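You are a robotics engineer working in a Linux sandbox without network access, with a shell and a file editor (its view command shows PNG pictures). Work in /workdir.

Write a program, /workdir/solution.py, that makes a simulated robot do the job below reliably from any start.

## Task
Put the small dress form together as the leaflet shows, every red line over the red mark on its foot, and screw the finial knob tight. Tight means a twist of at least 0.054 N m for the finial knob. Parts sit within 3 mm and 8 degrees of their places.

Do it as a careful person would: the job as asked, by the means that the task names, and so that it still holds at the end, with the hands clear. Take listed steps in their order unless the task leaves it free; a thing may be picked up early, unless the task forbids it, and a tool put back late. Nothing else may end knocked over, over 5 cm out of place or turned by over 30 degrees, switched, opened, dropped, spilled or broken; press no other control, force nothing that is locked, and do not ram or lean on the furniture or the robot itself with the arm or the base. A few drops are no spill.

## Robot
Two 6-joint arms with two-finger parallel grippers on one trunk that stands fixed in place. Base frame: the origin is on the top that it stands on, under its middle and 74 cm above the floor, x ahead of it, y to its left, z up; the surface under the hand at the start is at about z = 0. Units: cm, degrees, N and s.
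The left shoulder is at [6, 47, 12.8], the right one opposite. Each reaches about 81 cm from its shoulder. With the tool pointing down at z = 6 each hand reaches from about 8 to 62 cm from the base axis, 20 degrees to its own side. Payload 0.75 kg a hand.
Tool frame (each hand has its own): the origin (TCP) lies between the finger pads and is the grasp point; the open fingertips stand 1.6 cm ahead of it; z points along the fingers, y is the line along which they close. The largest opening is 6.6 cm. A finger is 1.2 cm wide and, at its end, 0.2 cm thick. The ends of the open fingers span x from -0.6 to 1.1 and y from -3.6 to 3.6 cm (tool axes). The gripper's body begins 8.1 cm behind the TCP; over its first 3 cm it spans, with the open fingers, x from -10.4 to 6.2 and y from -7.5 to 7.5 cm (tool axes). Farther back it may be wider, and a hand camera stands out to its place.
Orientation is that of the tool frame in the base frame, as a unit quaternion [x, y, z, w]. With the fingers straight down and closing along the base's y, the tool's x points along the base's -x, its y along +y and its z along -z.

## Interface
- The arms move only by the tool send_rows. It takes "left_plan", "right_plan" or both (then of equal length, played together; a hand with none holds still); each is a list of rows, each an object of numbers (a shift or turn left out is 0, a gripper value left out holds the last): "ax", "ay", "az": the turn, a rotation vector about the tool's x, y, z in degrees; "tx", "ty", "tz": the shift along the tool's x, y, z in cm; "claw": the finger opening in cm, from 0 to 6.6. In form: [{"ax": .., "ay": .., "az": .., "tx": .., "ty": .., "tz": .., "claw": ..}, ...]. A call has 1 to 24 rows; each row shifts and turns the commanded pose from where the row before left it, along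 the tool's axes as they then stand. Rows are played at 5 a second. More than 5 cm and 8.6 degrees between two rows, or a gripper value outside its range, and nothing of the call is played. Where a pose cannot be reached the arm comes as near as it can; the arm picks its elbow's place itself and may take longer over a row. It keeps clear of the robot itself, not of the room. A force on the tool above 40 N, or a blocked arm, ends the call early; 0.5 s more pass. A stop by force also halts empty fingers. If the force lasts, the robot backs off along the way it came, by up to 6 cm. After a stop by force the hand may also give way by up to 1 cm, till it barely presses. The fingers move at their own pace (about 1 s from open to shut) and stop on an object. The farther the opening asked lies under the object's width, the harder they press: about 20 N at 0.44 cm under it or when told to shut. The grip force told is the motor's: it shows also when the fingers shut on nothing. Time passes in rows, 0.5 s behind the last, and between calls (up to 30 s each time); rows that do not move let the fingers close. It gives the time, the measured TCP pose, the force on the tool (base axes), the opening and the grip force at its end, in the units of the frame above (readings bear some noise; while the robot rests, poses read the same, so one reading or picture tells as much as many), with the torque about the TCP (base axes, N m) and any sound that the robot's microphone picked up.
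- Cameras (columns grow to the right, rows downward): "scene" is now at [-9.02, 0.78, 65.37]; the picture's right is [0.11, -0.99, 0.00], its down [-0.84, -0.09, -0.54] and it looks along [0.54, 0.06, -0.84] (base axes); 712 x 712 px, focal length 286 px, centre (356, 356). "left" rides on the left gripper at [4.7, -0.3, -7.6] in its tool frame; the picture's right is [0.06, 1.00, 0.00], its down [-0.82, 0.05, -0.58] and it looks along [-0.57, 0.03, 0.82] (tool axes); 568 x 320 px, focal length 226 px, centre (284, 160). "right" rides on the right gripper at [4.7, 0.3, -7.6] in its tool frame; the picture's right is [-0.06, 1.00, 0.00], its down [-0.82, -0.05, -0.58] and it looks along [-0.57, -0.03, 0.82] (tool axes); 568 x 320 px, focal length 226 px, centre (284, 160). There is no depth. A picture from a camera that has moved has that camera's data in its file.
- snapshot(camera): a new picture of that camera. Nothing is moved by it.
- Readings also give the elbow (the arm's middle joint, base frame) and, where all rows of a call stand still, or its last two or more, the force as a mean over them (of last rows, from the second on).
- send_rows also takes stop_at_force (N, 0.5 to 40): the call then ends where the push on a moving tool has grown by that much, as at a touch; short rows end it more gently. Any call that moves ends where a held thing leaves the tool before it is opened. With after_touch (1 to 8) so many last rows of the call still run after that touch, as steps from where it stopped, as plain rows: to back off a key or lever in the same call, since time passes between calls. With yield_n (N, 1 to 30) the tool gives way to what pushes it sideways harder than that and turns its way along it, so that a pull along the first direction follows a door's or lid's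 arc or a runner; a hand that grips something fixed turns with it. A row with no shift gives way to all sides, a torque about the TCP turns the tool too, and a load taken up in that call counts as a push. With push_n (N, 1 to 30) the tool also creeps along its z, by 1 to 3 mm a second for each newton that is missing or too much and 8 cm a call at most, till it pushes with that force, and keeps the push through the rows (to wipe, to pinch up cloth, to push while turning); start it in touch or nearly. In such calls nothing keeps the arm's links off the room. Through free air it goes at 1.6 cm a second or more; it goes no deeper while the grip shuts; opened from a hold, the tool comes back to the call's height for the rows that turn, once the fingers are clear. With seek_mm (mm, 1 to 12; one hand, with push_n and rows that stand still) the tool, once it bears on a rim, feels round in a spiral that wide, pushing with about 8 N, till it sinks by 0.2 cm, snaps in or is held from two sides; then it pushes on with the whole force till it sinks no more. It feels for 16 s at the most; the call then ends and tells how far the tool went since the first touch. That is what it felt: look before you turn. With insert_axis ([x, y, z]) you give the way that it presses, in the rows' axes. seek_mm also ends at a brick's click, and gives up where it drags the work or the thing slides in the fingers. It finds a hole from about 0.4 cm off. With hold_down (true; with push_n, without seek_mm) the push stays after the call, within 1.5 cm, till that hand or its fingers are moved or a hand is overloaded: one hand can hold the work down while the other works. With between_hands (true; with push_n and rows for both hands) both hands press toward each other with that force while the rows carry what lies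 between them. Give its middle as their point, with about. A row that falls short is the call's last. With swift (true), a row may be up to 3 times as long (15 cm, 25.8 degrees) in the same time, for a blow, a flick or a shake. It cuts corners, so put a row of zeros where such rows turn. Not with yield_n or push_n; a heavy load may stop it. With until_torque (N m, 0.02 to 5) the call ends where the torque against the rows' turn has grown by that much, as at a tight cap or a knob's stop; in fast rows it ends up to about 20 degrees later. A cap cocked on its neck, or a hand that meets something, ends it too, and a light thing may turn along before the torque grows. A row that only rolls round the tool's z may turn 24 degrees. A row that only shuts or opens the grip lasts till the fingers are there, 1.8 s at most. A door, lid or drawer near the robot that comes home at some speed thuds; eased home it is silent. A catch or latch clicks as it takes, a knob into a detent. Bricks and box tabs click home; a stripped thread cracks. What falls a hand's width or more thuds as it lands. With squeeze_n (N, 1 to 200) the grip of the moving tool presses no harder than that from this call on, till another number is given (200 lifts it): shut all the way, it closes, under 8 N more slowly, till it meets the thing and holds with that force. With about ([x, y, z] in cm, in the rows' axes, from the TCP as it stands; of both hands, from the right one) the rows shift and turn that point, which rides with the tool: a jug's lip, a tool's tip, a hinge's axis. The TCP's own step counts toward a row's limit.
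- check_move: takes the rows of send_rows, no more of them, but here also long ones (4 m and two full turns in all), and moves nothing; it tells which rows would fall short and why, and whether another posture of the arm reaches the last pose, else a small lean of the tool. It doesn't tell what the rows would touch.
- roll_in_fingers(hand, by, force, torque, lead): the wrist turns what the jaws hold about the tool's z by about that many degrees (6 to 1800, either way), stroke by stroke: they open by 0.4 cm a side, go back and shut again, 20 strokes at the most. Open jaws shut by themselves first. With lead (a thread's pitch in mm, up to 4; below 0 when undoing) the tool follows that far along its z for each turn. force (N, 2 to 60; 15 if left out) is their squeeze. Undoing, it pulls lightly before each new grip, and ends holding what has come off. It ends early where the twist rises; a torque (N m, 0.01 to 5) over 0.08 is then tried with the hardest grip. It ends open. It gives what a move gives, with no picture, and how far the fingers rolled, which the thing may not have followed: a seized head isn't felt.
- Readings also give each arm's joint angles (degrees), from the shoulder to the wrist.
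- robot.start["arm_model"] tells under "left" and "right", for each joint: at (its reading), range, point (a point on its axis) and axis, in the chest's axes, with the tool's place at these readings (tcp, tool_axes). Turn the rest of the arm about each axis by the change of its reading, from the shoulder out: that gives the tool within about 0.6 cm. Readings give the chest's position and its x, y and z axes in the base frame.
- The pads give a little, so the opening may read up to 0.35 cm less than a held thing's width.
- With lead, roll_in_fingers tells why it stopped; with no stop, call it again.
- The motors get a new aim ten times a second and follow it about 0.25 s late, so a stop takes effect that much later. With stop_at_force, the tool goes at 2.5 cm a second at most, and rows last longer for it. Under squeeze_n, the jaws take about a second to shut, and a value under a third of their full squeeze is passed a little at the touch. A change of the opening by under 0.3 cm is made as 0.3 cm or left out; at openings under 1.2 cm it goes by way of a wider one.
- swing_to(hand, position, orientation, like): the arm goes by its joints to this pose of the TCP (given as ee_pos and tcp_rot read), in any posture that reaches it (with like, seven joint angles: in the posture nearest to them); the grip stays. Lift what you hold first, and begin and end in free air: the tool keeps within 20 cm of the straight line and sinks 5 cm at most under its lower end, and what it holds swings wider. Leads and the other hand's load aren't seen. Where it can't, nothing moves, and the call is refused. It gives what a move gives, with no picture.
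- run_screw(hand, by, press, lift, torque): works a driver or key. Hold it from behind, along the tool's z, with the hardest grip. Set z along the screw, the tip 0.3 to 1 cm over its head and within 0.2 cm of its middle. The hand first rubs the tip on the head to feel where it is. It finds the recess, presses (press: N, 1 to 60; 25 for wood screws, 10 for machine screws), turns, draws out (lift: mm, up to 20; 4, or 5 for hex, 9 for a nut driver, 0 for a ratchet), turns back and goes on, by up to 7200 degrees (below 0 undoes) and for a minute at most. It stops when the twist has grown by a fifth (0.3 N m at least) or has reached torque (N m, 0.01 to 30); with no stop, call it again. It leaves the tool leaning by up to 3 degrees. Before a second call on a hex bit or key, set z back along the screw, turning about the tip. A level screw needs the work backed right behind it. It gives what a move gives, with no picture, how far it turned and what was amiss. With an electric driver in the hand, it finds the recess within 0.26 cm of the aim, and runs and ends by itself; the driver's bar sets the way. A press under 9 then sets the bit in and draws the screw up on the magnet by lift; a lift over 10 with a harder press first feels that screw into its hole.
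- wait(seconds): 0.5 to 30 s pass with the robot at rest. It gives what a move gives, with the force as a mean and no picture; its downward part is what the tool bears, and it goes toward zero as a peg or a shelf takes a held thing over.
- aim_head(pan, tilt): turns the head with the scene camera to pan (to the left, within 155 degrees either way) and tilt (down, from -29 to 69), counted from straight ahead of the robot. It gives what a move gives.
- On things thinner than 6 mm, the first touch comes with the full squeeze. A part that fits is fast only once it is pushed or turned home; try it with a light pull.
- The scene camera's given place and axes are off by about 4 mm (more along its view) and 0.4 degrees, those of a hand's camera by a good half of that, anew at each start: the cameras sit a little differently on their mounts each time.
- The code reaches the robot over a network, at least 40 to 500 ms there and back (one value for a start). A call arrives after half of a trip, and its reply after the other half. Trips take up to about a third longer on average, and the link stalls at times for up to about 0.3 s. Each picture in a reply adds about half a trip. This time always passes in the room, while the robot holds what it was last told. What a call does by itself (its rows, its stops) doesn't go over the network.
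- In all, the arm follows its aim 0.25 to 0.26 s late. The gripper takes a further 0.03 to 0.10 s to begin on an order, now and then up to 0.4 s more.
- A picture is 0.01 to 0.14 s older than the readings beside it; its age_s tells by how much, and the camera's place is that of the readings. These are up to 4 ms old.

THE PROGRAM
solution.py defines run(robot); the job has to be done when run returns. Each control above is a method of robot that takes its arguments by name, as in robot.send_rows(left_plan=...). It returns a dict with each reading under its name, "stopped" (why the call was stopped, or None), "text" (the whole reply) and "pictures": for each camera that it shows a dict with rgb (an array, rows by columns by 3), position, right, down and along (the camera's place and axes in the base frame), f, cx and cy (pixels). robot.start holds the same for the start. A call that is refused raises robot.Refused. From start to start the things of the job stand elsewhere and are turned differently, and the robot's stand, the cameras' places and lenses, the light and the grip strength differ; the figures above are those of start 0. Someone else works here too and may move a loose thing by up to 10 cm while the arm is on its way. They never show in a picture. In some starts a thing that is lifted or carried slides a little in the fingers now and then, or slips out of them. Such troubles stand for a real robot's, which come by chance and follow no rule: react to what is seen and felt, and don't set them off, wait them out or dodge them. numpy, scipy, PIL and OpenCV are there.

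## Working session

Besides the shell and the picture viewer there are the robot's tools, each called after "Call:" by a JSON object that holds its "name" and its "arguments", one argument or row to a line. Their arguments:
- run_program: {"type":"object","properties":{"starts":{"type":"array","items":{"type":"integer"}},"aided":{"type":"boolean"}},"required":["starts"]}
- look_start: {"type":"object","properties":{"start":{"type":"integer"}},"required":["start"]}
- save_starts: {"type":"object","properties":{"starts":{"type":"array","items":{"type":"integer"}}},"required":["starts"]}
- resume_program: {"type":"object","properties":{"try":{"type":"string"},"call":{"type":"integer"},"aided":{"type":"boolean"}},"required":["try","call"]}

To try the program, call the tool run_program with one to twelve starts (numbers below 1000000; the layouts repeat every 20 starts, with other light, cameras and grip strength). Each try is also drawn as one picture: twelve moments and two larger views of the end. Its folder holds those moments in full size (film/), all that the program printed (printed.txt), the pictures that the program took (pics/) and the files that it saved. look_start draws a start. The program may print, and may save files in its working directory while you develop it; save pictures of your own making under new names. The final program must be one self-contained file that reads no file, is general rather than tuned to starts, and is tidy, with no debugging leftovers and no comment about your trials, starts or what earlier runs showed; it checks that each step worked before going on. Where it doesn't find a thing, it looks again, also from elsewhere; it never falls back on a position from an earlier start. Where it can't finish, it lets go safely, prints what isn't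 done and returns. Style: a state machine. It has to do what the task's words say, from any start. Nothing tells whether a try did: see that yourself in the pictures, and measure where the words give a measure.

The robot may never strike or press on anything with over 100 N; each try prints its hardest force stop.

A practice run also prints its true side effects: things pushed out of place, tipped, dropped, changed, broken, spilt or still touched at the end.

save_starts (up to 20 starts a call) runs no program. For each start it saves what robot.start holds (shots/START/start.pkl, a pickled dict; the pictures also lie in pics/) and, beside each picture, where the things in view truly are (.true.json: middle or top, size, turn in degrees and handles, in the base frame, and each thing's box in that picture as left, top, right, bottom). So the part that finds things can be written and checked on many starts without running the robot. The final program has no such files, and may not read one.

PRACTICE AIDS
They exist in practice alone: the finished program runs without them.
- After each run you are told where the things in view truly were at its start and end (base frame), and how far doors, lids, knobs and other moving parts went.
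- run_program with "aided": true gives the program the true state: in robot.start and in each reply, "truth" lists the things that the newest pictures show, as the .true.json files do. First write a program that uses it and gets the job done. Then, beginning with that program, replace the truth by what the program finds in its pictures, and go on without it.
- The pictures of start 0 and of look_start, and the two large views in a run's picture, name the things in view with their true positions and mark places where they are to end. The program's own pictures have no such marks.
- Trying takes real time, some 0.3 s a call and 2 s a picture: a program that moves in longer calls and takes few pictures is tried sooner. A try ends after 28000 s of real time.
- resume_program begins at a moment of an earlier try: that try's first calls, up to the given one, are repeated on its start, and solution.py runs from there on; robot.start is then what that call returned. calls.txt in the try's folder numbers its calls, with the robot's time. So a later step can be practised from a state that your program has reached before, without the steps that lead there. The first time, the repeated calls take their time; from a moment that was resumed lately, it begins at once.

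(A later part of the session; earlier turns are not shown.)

```bash
cd /workdir; cat src/e_belief.py src/f_parts.py
```

```text
# ----------------------------------------------------------------------------
# One Kalman filter over the arms' calibration, the cameras and all things
# ----------------------------------------------------------------------------

JOINT_PLAY = np.array([0.05, 0.07, 0.07, 0.35, 0.15, 0.2])


def axes_of(T):
    return np.kron(np.eye(2), T[:3, :3])


class Belief:
    """Named frames, each relative to the base or to a parent frame.

    The frames "left" and "right" are the tools. They follow from the joint readings,
    the arm's stand, the joints' constant errors and their play.
    """

    def __init__(self):
        self.slots, self.values, self.parents, self.joints = {}, {}, {}, {}
        self.covariance = np.zeros((0, 0))
        for side in SIDES:
            self.reset(side + " stand", shift(*SHOULDERS[side]), spread(0.5, 0.7))
            self.reset(side + " errors", np.zeros(6), 2.0 ** 2 * np.eye(6))
            self.reset(side + " play", np.zeros(6), np.diag(JOINT_PLAY ** 2))

    def reset(self, name, value, covariance, parent=None):
        if name not in self.slots:
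            self.slots[name] = slice(len(self.covariance), len(self.covariance) + 6)
            self.covariance = np.pad(self.covariance, (0, 6))
        slot = self.slots[name]
        self.covariance[slot] = self.covariance[:, slot] = 0
        self.covariance[slot, slot] = covariance
        self.values[name], self.parents[name] = value, parent

    def loosen(self, name, covariance):
        self.covariance[self.slots[name], self.slots[name]] += covariance

    def attach(self, name, parent):
        """Lets a frame ride on another parent from now on, where it is."""
        self.values[name], rows = self.relation(name, parent)
        change = np.eye(len(self.covariance))
        change[self.slots[name]] = rows
        self.covariance = change @ self.covariance @ change.T
        self.parents[name] = parent

    def read_joints(self, side, joints):
        """Takes a reading. The farther the arm has gone, the less is known of its play."""
        kept = np.exp(-abs(joints - self.joints.get(side, joints)).sum() / 20)
        slot = self.slots[side + " play"]
        self.covariance[slot] *= kept
        self.covariance[:, slot] *= kept
        self.covariance[slot, slot] += (1 - kept ** 2) * np.diag(JOINT_PLAY ** 2)
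        self.values[side + " play"] *= kept
        self.joints[side] = joints

    def stand(self, side):
        return self.values[side + " stand"] @ shift(*-SHOULDERS[side])

    def errors(self, side):
        return self.values[side + " errors"] + self.values[side + " play"]

    def locate(self, name):
        """A frame's pose in the base frame, and how it changes with the state."""
        rows = np.zeros((6, len(self.covariance)))
        if name is None:
            return np.eye(4), rows
        if name in SIDES:
            stand, joints = self.stand(name), self.joints[name] + self.errors(name)
            place = stand @ tool_at(name, joints)
            rows[:, self.slots[name + " stand"]] = lever(place[:3, 3] - carry(stand, SHOULDERS[name]))
            for part in (" errors", " play"):
                rows[:, self.slots[name + part]] = axes_of(stand) @ jacobian(name, joints)
            return place, rows
        base, base_rows = self.locate(self.parents[name])
        place = base @ self.values[name]
        rows[:, self.slots[name]] = axes_of(base)
        return place, rows + lever(place[:3, 3] - base[:3, 3]) @ base_rows

    def relation(self, name, reference):
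        place, rows = self.locate(name)
        base, base_rows = self.locate(reference)
        rows = rows - lever(place[:3, 3] - base[:3, 3]) @ base_rows
        return inverse(base) @ place, axes_of(base).T @ rows

    def place(self, name, reference=None):
        return self.relation(name, reference)[0]

    def expect(self, name, reference):
        """A frame's pose relative to another, with its covariance."""
        place, rows = self.relation(name, reference)
        return place, rows @ self.covariance @ rows.T

    def absorb(self, name, camera, fit, floor):
        """Takes in what a camera has measured of a frame, but no finer than floor."""
        soften = np.linalg.inv(np.eye(6) + fit.information @ floor)
        self.update(name, camera, fit.pose, soften @ fit.information, soften @ fit.pull)

    def insist(self, name, reference, place, covariance):
        """Takes in that a frame is at about this pose, as contact demands."""
        self.update(name, reference, place, np.linalg.inv(covariance), np.zeros(6))

    def update(self, name, reference, place, information, pull):
        expected, rows = self.relation(name, reference)
        shared = self.covariance @ rows.T
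        gain = shared @ np.linalg.inv(np.eye(6) + information @ rows @ shared)
        self.covariance -= gain @ information @ shared.T
        self.covariance = (self.covariance + self.covariance.T) / 2
        step = gain @ (pull + information @ offset(place, expected))
        for other, slot in self.slots.items():
            value = self.values[other]
            self.values[other] = nudged(value, step[slot]) if value.ndim == 2 else value + step[slot]
# ----------------------------------------------------------------------------
# The kit, the work board and the gripper
# ----------------------------------------------------------------------------

PEG_HALF, PEG_HEIGHT, CHAMFER, SOCKET_HALF = 0.6, 1.2, 0.15, 0.64
BOARD_SIZE = np.array([80.0, 32.0, 0.9])
FINGERTIP = np.array([0.37, 0.0, 1.6])  # midway between the fingers' end edges
FULL_OPENING = 6.6
ROUND = 24

# Cuts through the torso: height, half width, depth in front, depth behind, swell of the bust.
TORSO = np.array([
    (0.0, 4.15, 2.54, 2.75, 0.00), (0.7, 4.27, 2.65, 2.88, 0.00), (1.4, 4.29, 2.65, 2.90, 0.00),
    (2.1, 4.27, 2.63, 2.88, 0.00), (3.0, 4.17, 2.58, 2.81, 0.00), (4.0, 3.96, 2.46, 2.65, 0.00),
    (4.8, 3.79, 2.42, 2.55, 0.00), (5.6, 3.46, 2.29, 2.33, 0.00), (6.5, 3.16, 2.16, 2.11, 0.00),
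    (7.4, 2.96, 2.06, 1.95, 0.00), (8.2, 3.09, 2.18, 2.04, 0.02), (9.0, 3.24, 2.34, 2.11, 0.16),
    (9.7, 3.38, 2.53, 2.19, 0.39), (10.3, 3.47, 2.66, 2.26, 0.60), (10.9, 3.56, 2.65, 2.34, 0.64),
    (11.6, 3.67, 2.49, 2.36, 0.42), (12.1, 3.89, 2.43, 2.35, 0.21), (12.6, 4.09, 2.31, 2.27, 0.04),
    (13.1, 4.26, 2.11, 2.15, 0.00), (13.5, 4.26, 1.96, 2.05, 0.00), (13.9, 3.78, 1.77, 1.88, 0.00),
    (14.3, 3.08, 1.59, 1.68, 0.00), (14.7, 2.24, 1.44, 1.49, 0.00), (15.0, 1.28, 1.34, 1.32, 0.00)])
TORSO_CUT = PchipInterpolator(TORSO[:, 0], TORSO[:, 1:].T, axis=1)


def section_shape(low, high):
    def surface(angle, z):
        width, front, back, swell = TORSO_CUT(low + z)
        x, y = np.cos(angle), np.sin(angle)
        front = front + swell * np.exp(-((abs(x) - 0.42) / 0.35) ** 2)
        return np.stack(np.broadcast_arrays(width * x, np.where(y < 0, front, back) * y, z), -1)

    height = high - low
    shape = Shape(height + PEG_HEIGHT)
    shape.add_solid(surface(ANGLES, np.linspace(0, height, 25)[:, None]))
    shape.add_peg(PEG_HALF, height, shape.height, CHAMFER)
    shape.add_socket(SOCKET_HALF, 0, -1)
    z = np.linspace(0.2, height - 0.2, 16)
    for degrees in (-90, -120, -60, 0, 60, 120, 180):
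        angle = np.radians(degrees)
        points = surface(angle, z)
        normals = unit(np.cross(surface(angle + 0.01, z) - points, surface(angle, z + 0.01) - points))
        shape.add_line(points + 0.02 * normals, normals, RED_LINE if degrees == -90 else DARK_LINE)
        if degrees == -90:
            shape.red = points, normals
    return shape


def foot_shape():
    shape = Shape(2.8)
    dome = [(5.53, 0.99), (3.6, 1.35), (2.6, 1.51), (0.9, 1.6)]
    shape.add_lathe([(5.56, 0), (5.6, 0.7), dome[0]], dome)
    shape.add_peg(PEG_HALF, 1.6, 2.8, CHAMFER)
    for x in (-0.15, 0.15):
        shape.add_line(between((x, -2.2, 1.63), (x, -5.2, 1.21), 12), UP, CREASE)
    shape.red = between((0, -2.4, 1.6), (0, -5.0, 1.24), 12), UP
    return shape


def column_shape():
    shape = Shape(7.8)
    shape.add_lathe([(1.59, 0), (1.61, 1.0), (1.08, 1.85), (0.95, 2.46), (0.95, 4.37), (1.29, 5.0), (1.3, 5.6)])
    shape.add_peg(PEG_HALF, 5.6, 7.8, CHAMFER)
    shape.add_socket(SOCKET_HALF, 0, -1)
    return shape


def cage_shape():
    shape = Shape(4.2)
    shape.add_solid([ring(1, z) * (4.05, 2.58, 1) for z in np.linspace(3.21, 4.19, 5)])
    shape.add_socket(SOCKET_HALF, 4.19, 1)
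    shape.add_socket(SOCKET_HALF, 3.21, -1)
    shape.add_line(ring(1, 0.08) * (4.41, 2.9, 1), 0 * UP, DARK_LINE)
    for angle in np.radians(np.arange(0, 360, 36)):
        way = np.array([np.cos(angle), np.sin(angle), 1])
        shape.add_line(between(way * (4.38, 2.88, 0.3), way * (3.81, 2.34, 3.2), 6), 0 * UP, DARK_LINE)
    return shape


def neck_shape():
    shape = Shape(3.2)
    shape.add_lathe([(1.34, 0), (1.22, 2.0)], [(1.3, 2.0), (1.3, 2.2)])
    shape.add_lathe([(0.28, 2.2), (0.28, 3.1), (0.18, 3.2)])
    shape.add_socket(SOCKET_HALF, 0, -1)
    return shape


def knob_shape():
    shape = Shape(2.57)
    shape.add_lathe([(1.19, 0), (1.3, 0.14), (1.32, 1.1), (1.24, 1.38)], [(1.24, 1.38), (0.58, 1.71)],
                    [(0.58, 1.71), (0.66, 1.99), (0.62, 2.13), (0.24, 2.48), (0.02, 2.57)])
    return shape


def board_shape():
    shape = Shape(BOARD_SIZE[2])
    top = shape.height
    for x in range(-39, 37, 5):
        shape.add_line(between((x, -15, top), (x, 15, top), 45), UP, LIGHT_LINE)
    for y in range(-15, 16, 5):
        shape.add_line(between((-39, y, top), (39, y, top), 117), UP, LIGHT_LINE)
    return shape


def finger_corners(opening, sign):
    """Along one finger's outline: outer root, outer tip, both inner tips, inner root."""
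    corners = np.array([(1.62, 1.77, -2.1), (0.86, 0.16, 1.6), (0.86, 0.0, 1.6),
                        (-0.12, 0.0, 1.6), (-1.78, 0.47, -3.1)])
    return (corners + (0, opening / 2, 0)) * (1, sign, 1)


def fingers_shape(opening):
    shape = Shape(LAYER)
    for sign in (1, -1):
        corners = finger_corners(opening, sign)
        for k, count in ((0, 16), (2, 6), (3, 16)):
            shape.add_line(between(corners[k], corners[k + 1], count)[::-sign], 0 * UP, OUTLINE)
    return shape


def hand_balls(opening):
    """Balls (x, y, z, radius) that enclose the gripper, in the tool frame."""
    finger = [(0.37, 0.1, 1.15, 0.48), (0.35, 0.45, 0.2, 0.9), (0.25, 0.9, -1.5, 1.5),
              (0.1, 1.3, -3.5, 2.3), (0.1, 1.6, -6.0, 3.1)]
    balls = [(x, sign * (opening / 2 + y), z, r) for x, y, z, r in finger for sign in (1, -1)]
    balls += [(0, y, -10.0, 3.3) for y in (-5.2, -2.6, 0, 2.6, 5.2)]
    balls += [(4.9, 0, -8.0, 2.0), (-8.0, 0, -11.0, 3.8), (-4.0, 0, -12.5, 2.8),
              (0, 0, -14.5, 3.6), (0, 0, -18.5, 4.0)]
    return np.array(balls)


@dataclass
class Pinch:
    """A place on a part's axis where the fingers can take it."""
    height: float
    width: float
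    depth: float  # how far the fingertips go past it when they come along the axis
    sides: int  # from how many sides
    most_tilt: int  # from the axis
    across: float = FINGERTIP[0]  # where it lies along the tool's x
    cost: float = 0.0


@dataclass
class Part:
    name: str
    shape: Shape
    pinches: list
    carrier: str  # the part whose peg or stud it goes on
    seat: float  # the height of its underside on that part
    symmetry: int = 1  # how many turns about its axis fit alike
    sink: float = PEG_HEIGHT  # how far it goes down over the peg
    mouth: float = 0.0  # the height of its socket's mouth

    @cached_property
    def radius(self):
        return float(norm(self.shape.skin[:, :2]).max())

    @cached_property
    def middle(self):
        return UP * self.shape.height / 2


def make_kit():
    def peg(base):
        return Pinch(base + PEG_HEIGHT / 2, 2 * PEG_HALF, 0.35, 4, 60)

    def section(name, low, high, carrier, seat):
        return Part(name, section_shape(low, high), [peg(high - low)], carrier, seat)

    shaft = Pinch(3.4, 1.9, 0.8, ROUND, 135, cost=2)
    parts = [Part("foot", foot_shape(), [peg(1.6)], "board", BOARD_SIZE[2]),
             Part("column", column_shape(), [Pinch(6.6, 2 * PEG_HALF, 0.55, 4, 60), shaft], "foot", 1.6, 4),
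             Part("hem cage", cage_shape(), [Pinch(3.7, 5.16, 0.45, 2, 45)], "column", 2.4, 2, 2.2, 3.2),
             section("hip", 0.0, 4.0, "column", 6.6),
             section("waist", 4.0, 7.4, "hip", 4.0),
             section("bust", 7.4, 11.6, "waist", 3.4),
             section("shoulder", 11.6, 15.0, "bust", 4.2),
             Part("neck", neck_shape(), [Pinch(1.3, 2.55, 0.8, ROUND, 180)], "shoulder", 3.4, 4),
             Part("knob", knob_shape(), [Pinch(1.0, 2.64, 0.7, ROUND, 180, across=0)], "neck", 2.26, ROUND, 0.94)]
    return {part.name: part for part in parts}


KIT = make_kit()
ORDER = list(KIT)
BOARD = board_shape()
```

```bash
cd /workdir; cat src/g_arm.py src/h_rig.py
```

```text
# ----------------------------------------------------------------------------
# Driving one arm
# ----------------------------------------------------------------------------

# Degrees by which a joint trails its command: friction, and sag for each cm of lever.
FRICTION = np.array([0.15, 0.05, 0.3, 0.08, 0.17, 0.1])
FRICTION_BY_LEVER = np.array([0, 0.017, 0, 0, 0, 0])
SAG_BY_LEVER = np.array([0, 0.031, 0.009, 0.14, 0.02, 0])
LEAST_STEP = np.array([0.03, 0.03, 0.04, 0.08, 0.07, 0.15])
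ROWS_PER_CALL = 24


class Trouble(Exception):
    """A step did not go as it should."""


def tool_reading(reply, side):
    return pose(Rotation.from_quat(reply[side + "_tcp_rot"]).as_matrix(), reply[side + "_ee_pos"])


def row_between(before, after):
    step = inverse(before) @ after
    values = np.r_[step[:3, 3], Rotation.from_matrix(step[:3, :3]).as_rotvec(degrees=True)]
    return dict(zip(("tx", "ty", "tz", "ax", "ay", "az"), map(float, values)))


class Arm:
    """Moves an arm through joint angles as they are read, leading each joint by its lag.

    The lag is a sag plus friction against the last motion; both are refined from the readings.
    """

    def __init__(self, rig, side):
        self.rig, self.side = rig, side
        self.opening = FULL_OPENING
        self.held = None
        self.command = None
        self.lag = np.zeros((6, 2))
        self.lag_doubt = np.tile(np.diag([0.2, 0.04]) ** 2, (6, 1, 1))

    @property
    def joints(self):
        return self.rig.belief.joints[self.side]

    @property
    def tool(self):
        return self.rig.belief.place(self.side)

    @property
    def load(self):
        """Points of what the hand holds, in the tool frame."""
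        if self.held is None:
            return np.zeros((0, 3))
        return carry(self.rig.belief.values[self.held], KIT[self.held].shape.skin)

    def joints_to(self, tool):
        """The readings at which the tool truly is at these poses."""
        belief = self.rig.belief
        return joints_for(self.side, inverse(belief.stand(self.side)) @ tool) - belief.errors(self.side)

    def frames(self, joints):
        belief = self.rig.belief
        stand = belief.stand(self.side)
        return [stand @ frame for frame in link_frames(self.side, joints + belief.errors(self.side))]

    def balls(self, joints, opening=None):
        """Middles and radii of balls round the arm, the hand and its load."""
        frames = self.frames(joints)
        hand, load = hand_balls(self.opening if opening is None else opening), self.load
        hand = np.r_[hand, np.c_[load, np.full(len(load), 0.05)]]
        tool, elbow, wrist = frames[-1], frames[1][..., None, :3, 3], frames[2][..., None, :3, 3]
        middles = hand[:, :3] @ np.swapaxes(tool[..., :3, :3], -1, -2) + tool[..., None, :3, 3]
        t = np.linspace(0, 1, 7)[:, None]
        limbs = [elbow + t * (wrist - elbow), elbow + t[1:4] * (SHOULDERS[self.side] - elbow)]
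        return np.concatenate([*limbs, middles], -2), np.r_[[4.2] * 10, hand[:, 3]]

    def lowest(self, joints):
        middles, radii = self.balls(joints)
        return (middles[..., 2] - radii).min(-1)

    def take_command(self):
        """Has the robot take a known command, from which later rows are counted."""
        command = self.joints + self.lead(self.joints, 0)
        tool = tool_at(self.side, command)
        self.rig.call("swing_to", hand=self.side, position=tool[:3, 3].tolist(),
                      orientation=Rotation.from_matrix(tool[:3, :3]).as_quat().tolist())
        self.command = command

    def send(self, rows, **options):
        reply = self.rig.call("send_rows", **{self.side + "_plan": rows}, **options)
        if reply["stopped"]:
            self.command = None
            raise Trouble(f"the {self.side} arm was {reply['stopped']}")
        return reply

    def lead(self, joints, way):
        levers = leverage(self.side, joints)
        friction = FRICTION + FRICTION_BY_LEVER * abs(levers)
        return self.lag[:, 0] - SAG_BY_LEVER * levers + way * (friction + self.lag[:, 1])

    def drive(self, path, learn=True, ease=1):
        """Plays ease rows for each of these joint angles. Nothing is learnt from moves in touch."""
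        if self.command is None:
            self.take_command()
        before, way = self.joints, np.zeros(6)
        last, commands = before, []
        for joints in path:
            moves = abs(joints - last) > LEAST_STEP
            way, last = np.where(moves, np.sign(joints - last), way), np.where(moves, joints, last)
            commands.append(joints + self.lead(joints, way))
        poses = [tool_at(self.side, self.command)]
        for command in commands:
            step = offset(tool_at(self.side, command), poses[-1])
            parts = int(max(norm(step[:3]) / 4.8, norm(step[3:]) / 8.4)) + ease
            poses += [nudged(poses[-1], step * k / parts) for k in range(1, parts + 1)]
        rows = list(map(row_between, poses, poses[1:]))
        for k in range(0, len(rows), ROWS_PER_CALL):
            self.send(rows[k:k + ROWS_PER_CALL])
        self.command = commands[-1]
        if learn:
            self.learn_lag(path[-1] - self.joints, way, abs(path[-1] - before).sum())

    def learn_lag(self, shortfall, way, travel):
        self.lag[:, 0] *= np.exp(-travel / 150)
        self.lag_doubt[:, 0, 0] += (0.04 + 0.002 * min(travel, 60)) ** 2
        for k in np.flatnonzero(way):
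            row = np.array([1, way[k]])
            shared = self.lag_doubt[k] @ row
            gain = shared / (row @ shared + 0.08 ** 2)
            self.lag[k] += gain * np.clip(shortfall[k], -0.6, 0.6)
            self.lag_doubt[k] -= np.outer(gain, shared)

    def paced(self, path, speed):
        """Rows along a dense path that gather speed (cm a row) and ease off again."""
        tips = tool_at(self.side, path)[:, :3, 3]
        turned = abs(np.diff(path, axis=0))
        along = np.r_[0, np.cumsum(np.maximum(norm(np.diff(tips, axis=0)), 0.5 * norm(turned)))]
        ends = [0.0]
        while 2 * ends[-1] < along[-1] or len(ends) == 1:
            ends.append(ends[-1] + min(speed, 0.25 * 2 ** (len(ends) - 1)))
        ends = np.array(ends)
        stations = np.r_[ends[1:], 2 * ends[-1] - ends[-2::-1]] * along[-1] / (2 * ends[-1])
        return np.transpose([np.interp(stations, along, column) for column in path.T])

    def straight(self, tool, speed=1.5, learn=True):
        start = self.tool
        step = offset(tool, start)
        path = self.joints_to(np.array([nudged(start, step * t) for t in np.linspace(0, 1, 12)]))
        if joint_margin(path[-1]) < -6 or abs(np.diff(path, axis=0)).max() > 20:
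            raise Trouble(f"the {self.side} arm cannot go straight there")
        self.drive(self.paced(path, speed), learn)

    def miss(self, tool, point=FINGERTIP):
        """How far a point of the tool is from where it would be at this pose, and the angles."""
        now = self.tool
        return np.r_[carry(now, point) - carry(tool, point), offset(now, tool)[3:]]

    def settle(self, tool, within, point=FINGERTIP, tries=6):
        """Corrects until the point is within so much sideways, in height and in angle."""
        for attempt in range(tries):
            miss = self.miss(tool, point)
            if (np.array([norm(miss[:2]), abs(miss[2]), norm(miss[3:])]) < within).all():
                return
            if attempt > 1 and norm(miss[:3]) > 0.6:
                raise Trouble(f"the {self.side} hand is held back")
            self.drive([self.joints_to(tool)], ease=3)

    def travel(self, goal, speed=3.5):
        """Goes round whatever is in the way to these joint angles."""
        stops = self.rig.route(self, goal)
        path = np.concatenate([np.linspace(a, b, 30) for a, b in zip(stops, stops[1:])])
        self.drive(self.paced(path, speed))

    def roll(self, angle, pace):
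        """Turns the last joint alone to angle, by pace degrees a row. Gives the twist at the end."""
        if self.command is None:
            self.take_command()
        by = angle - self.command[5]
        count = min(int(abs(by) / pace) + 1, ROWS_PER_CALL - 2)
        reply = self.send([{"az": float(by / count)}] * count + [{}, {}])
        self.command[5] = angle
        return -float(self.tool[:3, 2] @ reply[self.side + "_wrist_torque"])

    def claw(self, opening, squeeze=200):
        self.send([{"claw": float(min(opening, FULL_OPENING))}, {}], squeeze_n=squeeze)
# ----------------------------------------------------------------------------
# The robot in its room: readings, looks, free space
# ----------------------------------------------------------------------------

TRAVEL_MARGIN = 1.5
PARKED = {"left": np.array([-15.0, 0, 88, 0, 80, 0]), "right": np.array([15.0, 0, 88, 0, 80, 0])}


class Rig:
    def __init__(self, robot):
        self.robot, self.belief = robot, Belief()
        self.arms = {side: Arm(self, side) for side in SIDES}
        self.found = set()  # the parts whose places are known
        self.built = []  # the parts that are in their places
        self.rng = np.random.default_rng(0)
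        self.read(robot.start)
        pictures = robot.start["pictures"]
        self.gains = {name: colour_gains(picture["rgb"]) for name, picture in pictures.items()}
        self.mounts = {}
        for side in SIDES:
            told = View(pictures[side], self.gains[side]).told
            self.mounts[side] = inverse(tool_reading(robot.start, side)) @ told
            self.belief.reset(side + " camera", self.mounts[side], spread(0.25, 0.25), side)

    def other(self, arm):
        return self.arms[SIDES[arm.side == SIDES[0]]]

    def read(self, reply):
        for side, arm in self.arms.items():
            self.belief.read_joints(side, joints_for(side, tool_reading(reply, side)))
            arm.opening = reply[side + "_width"]

    def call(self, control, **arguments):
        try:
            reply = getattr(self.robot, control)(**arguments)
        except self.robot.Refused as refusal:
            raise Trouble(f"{control} was refused: {refusal}") from refusal
        if "left_ee_pos" in reply:
            self.read(reply)
        return reply

    # Looking

    def snapshot(self, camera):
        view = View(self.call("snapshot", camera=camera)["pictures"][camera], self.gains[camera])
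        view.camera = camera + " camera"
        if camera in SIDES:
            self.belief.read_joints(camera, joints_for(camera, view.told @ inverse(self.mounts[camera])))
        return view

    def cover_hands(self, view):
        height, width = view.covered.shape
        for side, arm in self.arms.items():
            tool = self.belief.place(side, view.camera)
            for sign in (1, -1):
                corners = finger_corners(arm.opening, sign)
                if view.camera == side + " camera":
                    spots = view.project(carry(tool, corners))
                    root = spots[3] + (spots[4] - spots[3]) * (height - spots[3, 1]) / (spots[4, 1] - spots[3, 1])
                    edge = width * (sign > 0)
                    view.cover(np.r_[spots[1:4], [root, (edge, height), (edge, 0.39 * height)]], 2)
                    continue
                knuckle = itertools.product((-2.7, 2.9), sign * (arm.opening / 2 + np.array([0.6, 3.0])), (-5.5, -9))
                points = carry(tool, np.r_[corners, corners[3:] + (0, sign * 0.2, 0), list(knuckle)])
                if (points[:, 2] > 1).all():
                    view.cover(view.project(points), 1)

    def look(self, camera):
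        """A picture, with the camera's pose set right by the board's grid."""
        view = self.snapshot(camera)
        self.cover_hands(view)
        fit = view.fit(BOARD, *self.belief.expect("board", view.camera), self.bodies(view))
        if fit and fit.support.sum() > 30 and fit.share() > 0.3:
            self.belief.absorb("board", view.camera, fit, spread(0.01, 0.03))
        return view

    def bodies(self, view, but=None):
        return [(KIT[name].shape, self.belief.place(name, view.camera))
                for name in ORDER if name in self.found and name != but]

    def match(self, view, name):
        return view.fit(KIT[name].shape, *self.belief.expect(name, view.camera), self.bodies(view, name))

    def measure(self, view, name, least=0.5):
        """Updates a part's pose from a picture; tells whether it was seen where expected."""
        fit = self.match(view, name)
        if fit is None or fit.share() < least:
            return False
        self.take_in(view, name, fit)
        return True

    def take_in(self, view, name, fit):
        floor = spread(0.015, 0.2)
        sight = carry(fit.pose, KIT[name].middle)
        floor[:3, :3] += 0.012 ** 2 * np.outer(sight, sight)
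        self.belief.absorb(name, view.camera, fit, floor)

    def measure_fingers(self, side):
        view = self.snapshot(side)
        shape = fingers_shape(self.arms[side].opening)
        fit = view.fit(shape, *self.belief.expect(side, view.camera))
        if fit is None or fit.share() < 0.6:
            return False
        self.belief.absorb(side, view.camera, fit, spread(0.03, 0.5))
        return True

    # Free space

    def room_distance(self, points):
        """How far points are from the table, board, leaflet, camera mast and walls."""
        on_board = carry(inverse(self.belief.place("board")), points)
        beyond = abs(on_board - UP * BOARD_SIZE / 2) - BOARD_SIZE / 2
        board = norm(np.maximum(beyond, 0)) + np.minimum(beyond[..., 2], 0)
        x, y, z = np.moveaxis(carry(inverse(self.belief.place("leaflet")), points), -1, 0)
        leaflet = np.maximum.reduce([abs(x) - 21, z - 27, 0.45 * z - 0.89 * y])
        mast = norm(points[..., :2]) - np.where(points[..., 2] < 12, 6.5, 4)
        walls = np.minimum(62 - abs(points[..., 1]), points[..., 0] + 12)
        return np.minimum.reduce([points[..., 2], board, leaflet, mast, walls])

    def clearance(self, arm, joints, opening=None, ignore=(), other_joints=None):
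        """The least gap between the arm at each of these joint angles and all else."""
        middles, radii = arm.balls(joints, opening)
        gaps = self.room_distance(middles)
        other = self.other(arm)
        for name in self.found - {arm.held, other.held, *ignore}:
            local = carry(inverse(self.belief.place(name)), middles)
            near = norm(local) < 16
            gaps[near] = np.minimum(gaps[near], KIT[name].shape.distance(local[near]))
        for shoulder in SHOULDERS.values():
            base = np.maximum(norm(middles[..., 10:, :2] - shoulder[:2]) - 10, middles[..., 10:, 2] - 17)
            gaps[..., 10:] = np.minimum(gaps[..., 10:], base)
        theirs, their_radii = other.balls(other.joints if other_joints is None else other_joints)
        apart = cdist(middles.reshape(-1, 3), theirs) - their_radii - 1
        return (np.minimum(gaps, apart.min(1).reshape(gaps.shape)) - radii).min(-1)

    def safe_height(self):
        """Above this no loose part can be met, wherever it has been put."""
        return 7.8 if "column" in self.built else 10.0

    def raised(self, arm, joints):
        """Joint angles at the safe height over these, or the same where there is no need or room."""
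        rise = self.safe_height() - arm.lowest(joints)
        if rise < 0.5:
            return joints
        tool = arm.frames(joints)[-1]
        inward = unit((SHOULDERS[arm.side] - tool[:3, 3]) * (1, 1, 0))
        for back in (0, 2, 4, 7, 10):
            higher = arm.joints_to(shift(*(rise * UP + back * inward)) @ tool)
            if joint_margin(higher) > -2 and abs(higher - joints).max() < 45 and self.clearance(arm, higher) > 0.7:
                return higher
        return joints

    def route(self, arm, goal):
        """Joint angles to stop at on a free way from the arm's place to goal."""
        ends = np.array([arm.joints, goal])
        end_tools = arm.frames(ends)[-1]
        end_gaps = self.clearance(arm, ends)
        floor = min(self.safe_height(), *arm.lowest(ends)) - 1

        def free(joints):
            away = cdist(arm.frames(joints)[-1][:, :3, 3], end_tools[:, :3, 3])
            needed = np.minimum((end_gaps - 0.15 + 0.2 * away).min(1), TRAVEL_MARGIN)
            return (self.clearance(arm, joints) > needed) & (arm.lowest(joints) > floor)

        def passable(a, b):
            return free(np.linspace(a, b, 3 + int(abs(b - a).max() / 1.5))).all()

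        if passable(*ends):
            return ends
        count = 300
        tools = arm.frames(ends[0] + np.clip(self.rng.uniform(-0.4, 1.4, (count, 1)), 0, 1) * (goal - ends[0]))[-1]
        tools[:, :3, 3] += self.rng.normal((0, 0, 1), 1, (count, 3)) * self.rng.uniform(2, 12, (count, 1))
        stops = arm.joints_to(tools)
        stops = stops[joint_margin(stops) > 0]
        stops = np.r_[ends, stops[free(stops)][:80]]
        lengths = cdist(stops, stops) + 8
        lengths[0, 1] = 0
        passed = set()
        for _ in range(250):
            before = dijkstra(lengths, indices=0, return_predecessors=True)[1]
            if before[1] < 0:
                break
            way = [1]
            while way[0]:
                way.insert(0, before[way[0]])
            for leg in zip(way, way[1:]):
                if leg not in passed and not passable(*stops[list(leg)]):
                    lengths[leg] = lengths[leg[::-1]] = 0
                    break
                passed.add(leg)
            else:
                return stops[way]
        raise Trouble(f"no free way for the {arm.side} arm")

    def viewpoint(self, arm, target, slopes, distances, cost=None, other_joints=None):
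        """Joint angles from which the arm's camera has a free view of target, or None.

        slopes are the degrees by which it may look down; cost rates the azimuths it looks along.
        """
        mount = self.belief.values[arm.side + " camera"]
        options = np.array(list(itertools.product(np.arange(0, 360, 15.0), slopes, distances)))
        tools = []
        for azimuth, slope, distance in options:
            sight = (turn(2, azimuth) @ turn(1, slope))[:3, 0]
            tool = pointing(azimuth, 62 - slope)
            tools.append(shift(*(target - distance * sight - carry(tool, mount[:3, 3]))) @ tool)
        tools = np.array(tools)
        joints = arm.joints_to(tools)
        costs = abs(joints - arm.joints).max(1) / 100 + abs(joints[:, 3]) / 200
        costs += abs(options[:, 1] - slopes[0]) / 20 + abs(options[:, 2] - distances[0]) / 6
        if cost:
            costs += cost(options[:, 0])
        other = self.other(arm)
        middles, radii = other.balls(other.joints if other_joints is None else other_joints)
        middles, radii = middles[radii > 1.6], radii[radii > 1.6]
        for k in np.argsort(costs):
            if joint_margin(joints[k]) < 2:
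                continue
            sight = between(carry(tools[k], mount[:3, 3]), target, 8)
            if (cdist(sight, middles) < radii + 0.5).any():
                continue
            if self.clearance(arm, joints[k], FULL_OPENING, other_joints=other_joints) > TRAVEL_MARGIN:
                return joints[k]
        return None
```

```bash
cd /workdir; cat src/k_plans.py
```

```text
# ----------------------------------------------------------------------------
# Planning: which hand takes a part how, and where to
# ----------------------------------------------------------------------------

FINGER_ROOM = 1.5  # how much wider than the part the fingers come to it
BACK_OFF = 3.5  # the straight last stretch to a grip
HOVER = 1.5  # between peg and socket where the carrying ends
EXTRA_MOVE = 2.5  # the cost of putting a part down and taking it up again
SITE_ROOM = 12.5  # what the gripper needs beside the tall form


@dataclass
class Move:
    name: str
    arm: Arm
    grip: np.ndarray  # the tool's pose in the part's frame
    pinch: Pinch
    target: np.ndarray
    fits: bool  # whether it goes on the form, or else on the board


class Grips:
    """All the ways to take a part that lies as it does now."""

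    def __init__(self, part, place):
        self.part, self.pinches, poses = part, [], []
        for pinch in part.pinches:
            first = bearing(place[2, :2]) if pinch.sides == ROUND and tilt_of(place) > 5 else 0
            for side in range(pinch.sides):
                for tilt in range(-pinch.most_tilt, pinch.most_tilt + 1, 15):
                    depth = pinch.depth - 0.45 * abs(np.sin(np.radians(tilt)))
                    poses.append(shift(z=pinch.height) @ pointing(first + 360 * side / pinch.sides, tilt)
                                 @ shift(-pinch.across, 0, depth - FINGERTIP[2]))
                    self.pinches.append(pinch)
        self.poses = np.array(poses)

    def costs(self, rig, arm, places, lift, tilt_cost=1 / 30):
        """For each place and grip, how awkward it is; infinite where it can't be done."""
        tools = np.array(places)[:, None] @ self.poses
        costs = np.full(tools.shape[:2], np.inf)
        parked = PARKED[rig.other(arm).side]
        for pinch in self.part.pinches:
            chosen = (tools[..., 2, 2] < -0.45) & (abs(tools[..., 2, 1]) < 0.3)
            chosen &= np.array([other is pinch for other in self.pinches])
            tool = tools[chosen]
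            joints = arm.joints_to(np.array([tool, tool @ shift(z=-BACK_OFF), shift(z=lift) @ tool]))
            margin = np.where(abs(joints - joints[0]).max((0, 2)) < 30, joint_margin(joints).min(0), 0)
            gap = np.zeros(len(tool))
            opening = min(pinch.width + FINGER_ROOM, FULL_OPENING)
            gap[margin > 2] = rig.clearance(arm, joints[:2, margin > 2], opening, [self.part.name], parked).min(0)
            cost = (pinch.cost + tilt_cost * np.degrees(np.arccos(np.minimum(-tool[:, 2, 2], 1)))
                    + 3 * abs(tool[:, 2, 1]) + 4 / np.maximum(margin, 1) + 0.4 / np.maximum(gap + 0.3, 0.1))
            costs[chosen] = np.where(gap > 0.05, cost, np.inf)
        return costs


def board_spots(rig, rim):
    """Points on the board that keep rim from its edges."""
    xs, ys = (np.linspace(rim - half, half - rim, int(half)) for half in BOARD_SIZE[:2] / 2)
    return carry(rig.belief.place("board"), [(x, y, BOARD_SIZE[2]) for x in xs for y in ys])


def outline_of(rig, name):
    return carry(rig.belief.place(name), KIT[name].shape.skin)[:, :2]


def gaps_to(rig, name, spots):
    """How far upright lines through spots are from a part."""
    return cdist(spots[:, :2], outline_of(rig, name)).min(1)


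def track_gaps(rig, points, spots):
    """For each spot and point, the gap that the foot leaves when it slides to that spot."""
    start = rig.belief.place("foot")[:2, 3]
    ways, points = spots[:, None, :2] - start, points[:, :2] - start
    shares = np.clip((ways * points).sum(-1) / ((ways ** 2).sum(-1) + 1e-6), 0, 1)
    return norm(points - shares[..., None] * ways) - KIT["foot"].radius


def crowds(rig, name, spots):
    """Whether a loose part would be in the way of a form at spots, or the form in the way to it."""
    middle = carry(rig.belief.place(name), KIT[name].middle)
    late = ORDER.index(name) > ORDER.index("hip")
    return ((track_gaps(rig, outline_of(rig, name), spots).min(1) < 0.9)
            | (late & (norm((spots - middle)[:, :2]) < SITE_ROOM)))


def track(rig, site):
    """Poses of the foot on its way to site."""
    foot = rig.belief.place("foot")
    return [nudged(foot, share * offset(site, foot)) for share in np.linspace(0, 1, 7)]


def choose_site(rig):
    """A pose for the foot, where one hand can work the knob from above and the other can watch."""
    foot = rig.belief.place("foot")
    grips = Grips(KIT["foot"], foot)
    spots = board_spots(rig, KIT["foot"].radius + 0.7)
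    crowding = sum(EXTRA_MOVE * crowds(rig, name, spots) + 4 / (gaps_to(rig, name, spots) + 1) for name in ORDER[1:])
    best = np.inf, None, None
    for arm in rig.arms.values():
        watcher = SHOULDERS[rig.other(arm).side]
        tops = np.array([shift(*spot) @ shift(z=31.5) @ pointing(bearing(spot - SHOULDERS[arm.side]), 0)
                         for spot in spots])
        margin = joint_margin(arm.joints_to(tops))
        costs = np.where(margin > 3, crowding + norm((spots - watcher)[:, :2]) / 5 + 20 / np.maximum(margin, 1), np.inf)
        spot = spots[costs.argmin()]
        swivel = wrap(bearing(watcher - spot) + 90 - yaw_of(foot), 180)
        site = shift(*spot) @ turn(2, yaw_of(foot) + swivel)
        cost = costs.min() + min(grips.costs(rig, arm, [foot], 0).min(), 4 * EXTRA_MOVE)
        if cost < best[0]:
            best = cost, arm, site
    if best[1] is None:
        raise Trouble("there is no place to build on")
    return best[1:]


def plan_slide(rig, arm, site):
    """The grip on the foot's peg by which it is drawn to site; it is too heavy to be carried."""
    grips = Grips(KIT["foot"], rig.belief.place("foot"))
    costs = grips.costs(rig, arm, track(rig, site), 0).max(0)
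    if not np.isfinite(costs.min()):
        raise Trouble("the foot cannot be drawn to its place")
    return Move("foot", arm, grips.poses[costs.argmin()], grips.pinches[costs.argmin()], site, False)


def free_spots(rig, name, site):
    """A few spots on the board, well apart, where a part can wait."""
    part = KIT[name]
    spots = board_spots(rig, part.radius + 0.7)
    gaps = np.min([gaps_to(rig, other, spots) for other in rig.found - {name}]
                  + [track_gaps(rig, spots, site[None, :3, 3])[0]], axis=0) - part.radius
    gaps = np.minimum(gaps, norm((spots - site[:3, 3])[:, :2]) - SITE_ROOM + 1)
    reach = np.max([norm((spots - shoulder)[:, :2]) for shoulder in SHOULDERS.values()], axis=0)
    costs = np.where(gaps > 1.5, 6 / np.maximum(gaps, 1) + np.maximum(reach - 52, 0) / 6, np.inf)
    chosen = []
    while len(chosen) < 8 and np.isfinite(costs.min()):
        chosen.append((spots[costs.argmin()], 1 / gaps[costs.argmin()]))
        costs[norm(spots - chosen[-1][0]) < 6] = np.inf
    return chosen


def seat_of(rig, name):
    """The pose that a part is to have on its carrier."""
    part = KIT[name]
    carrier = rig.belief.place(part.carrier) @ shift(z=part.seat)
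    astray = wrap(yaw_of(carrier) - yaw_of(rig.belief.place("foot")))
    return levelled(carrier) @ turn(2, -np.clip(astray, -1, 1))


def last_costs(rig, arm, grips):
    """The poses in which the part may end, and the costs of bringing it there with each grip."""
    part = grips.part
    seats = [seat_of(rig, part.name) @ turn(2, 360 * k / part.symmetry) for k in range(part.symmetry)]
    if part.pinches[0].sides == ROUND:
        seats = [seats[0] @ turn(2, angle) for angle in range(0, 360, 45)]
    costs = grips.costs(rig, arm, seats, part.sink + HOVER, 1 / 12)
    tools = np.array(seats)[:, None] @ grips.poses
    sight = unit((seats[0][:3, 3] - SHOULDERS[rig.other(arm).side]) * (1, 1, 0))
    costs += 1.5 * (1 - abs(tools[..., :3, 1] @ sight))
    costs[:, [pinch is not part.pinches[0] for pinch in grips.pinches]] = np.inf
    if part.pinches[0].sides == ROUND:
        costs[tools[..., 2, 2] > -0.999] = np.inf
    return seats, costs


def plan_move(rig, name, builder, site, clear_only=False):
    """The first of the few moves that bring a part to its place, or only out of the way."""
    part, place = KIT[name], rig.belief.place(name)
    grips = Grips(part, place)
    arms = list(rig.arms.values())
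    ends, end_costs = last_costs(rig, builder, grips) if not clear_only else (None, None)
    here = [grips.costs(rig, arm, [place], 3)[0] for arm in arms]
    direct = np.inf if clear_only else here[arms.index(builder)] + end_costs
    if np.min(direct) > 2 * EXTRA_MOVE:
        spots = free_spots(rig, name, site)
        for rests in ([np.eye(4)], [np.eye(4), *lying_rests(part, place)]):
            stops = [shift(*spot) @ turn(2, angle) @ rest for spot, _ in spots
                     for angle in range(0, 360, 45) for rest in rests]
            if not stops:
                break
            tolls = EXTRA_MOVE + np.repeat([toll for _, toll in spots], len(stops) // len(spots))
            costs = [grips.costs(rig, arm, stops, 3) for arm in arms]
            if clear_only:
                onward = np.array([0 if tilt_of(stop) < 1 else np.inf for stop in stops])
                onward = onward + np.minimum(costs[arms.index(builder)].min(1), 2 * EXTRA_MOVE)
            else:
                onward = (costs[arms.index(builder)] + end_costs.min(0)).min(1)
            for _ in range(2):
                leaving = [(cost + (tolls + onward)[:, None]).min(0) for cost in costs]
                onward = np.min([onward] + [(cost + rest).min(1) for cost, rest in zip(costs, leaving)], axis=0)
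            totals = np.array([first + cost + (tolls + onward)[:, None] for first, cost in zip(here, costs)])
            if totals.min() < np.min(direct):
                hand, stop, grip = np.unravel_index(totals.argmin(), totals.shape)
                return Move(name, arms[hand], grips.poses[grip], grips.pinches[grip], stops[stop], False)
            if np.isfinite(np.min(direct)):
                break
    if not np.isfinite(np.min(direct)):
        raise Trouble(f"no hand can bring the {name} to its place")
    end, grip = np.unravel_index(direct.argmin(), direct.shape)
    return Move(name, builder, grips.poses[grip], grips.pinches[grip], ends[end], True)


def lying_rests(part, place):
    """The part on its side, with the same side up as now."""
    if part.pinches[-1].sides != ROUND:
        return []
    rot = turn(1, -SIDE_TILTS[part.name]) @ turn(2, -bearing(place[2, :2]))
    skin = carry(rot, part.shape.skin)
    return [shift(-skin[:, 0].mean(), 0, -skin[:, 2].min()) @ rot]


SIDE_TILTS = {"column": 93.5, "neck": 91, "knob": 89}
```

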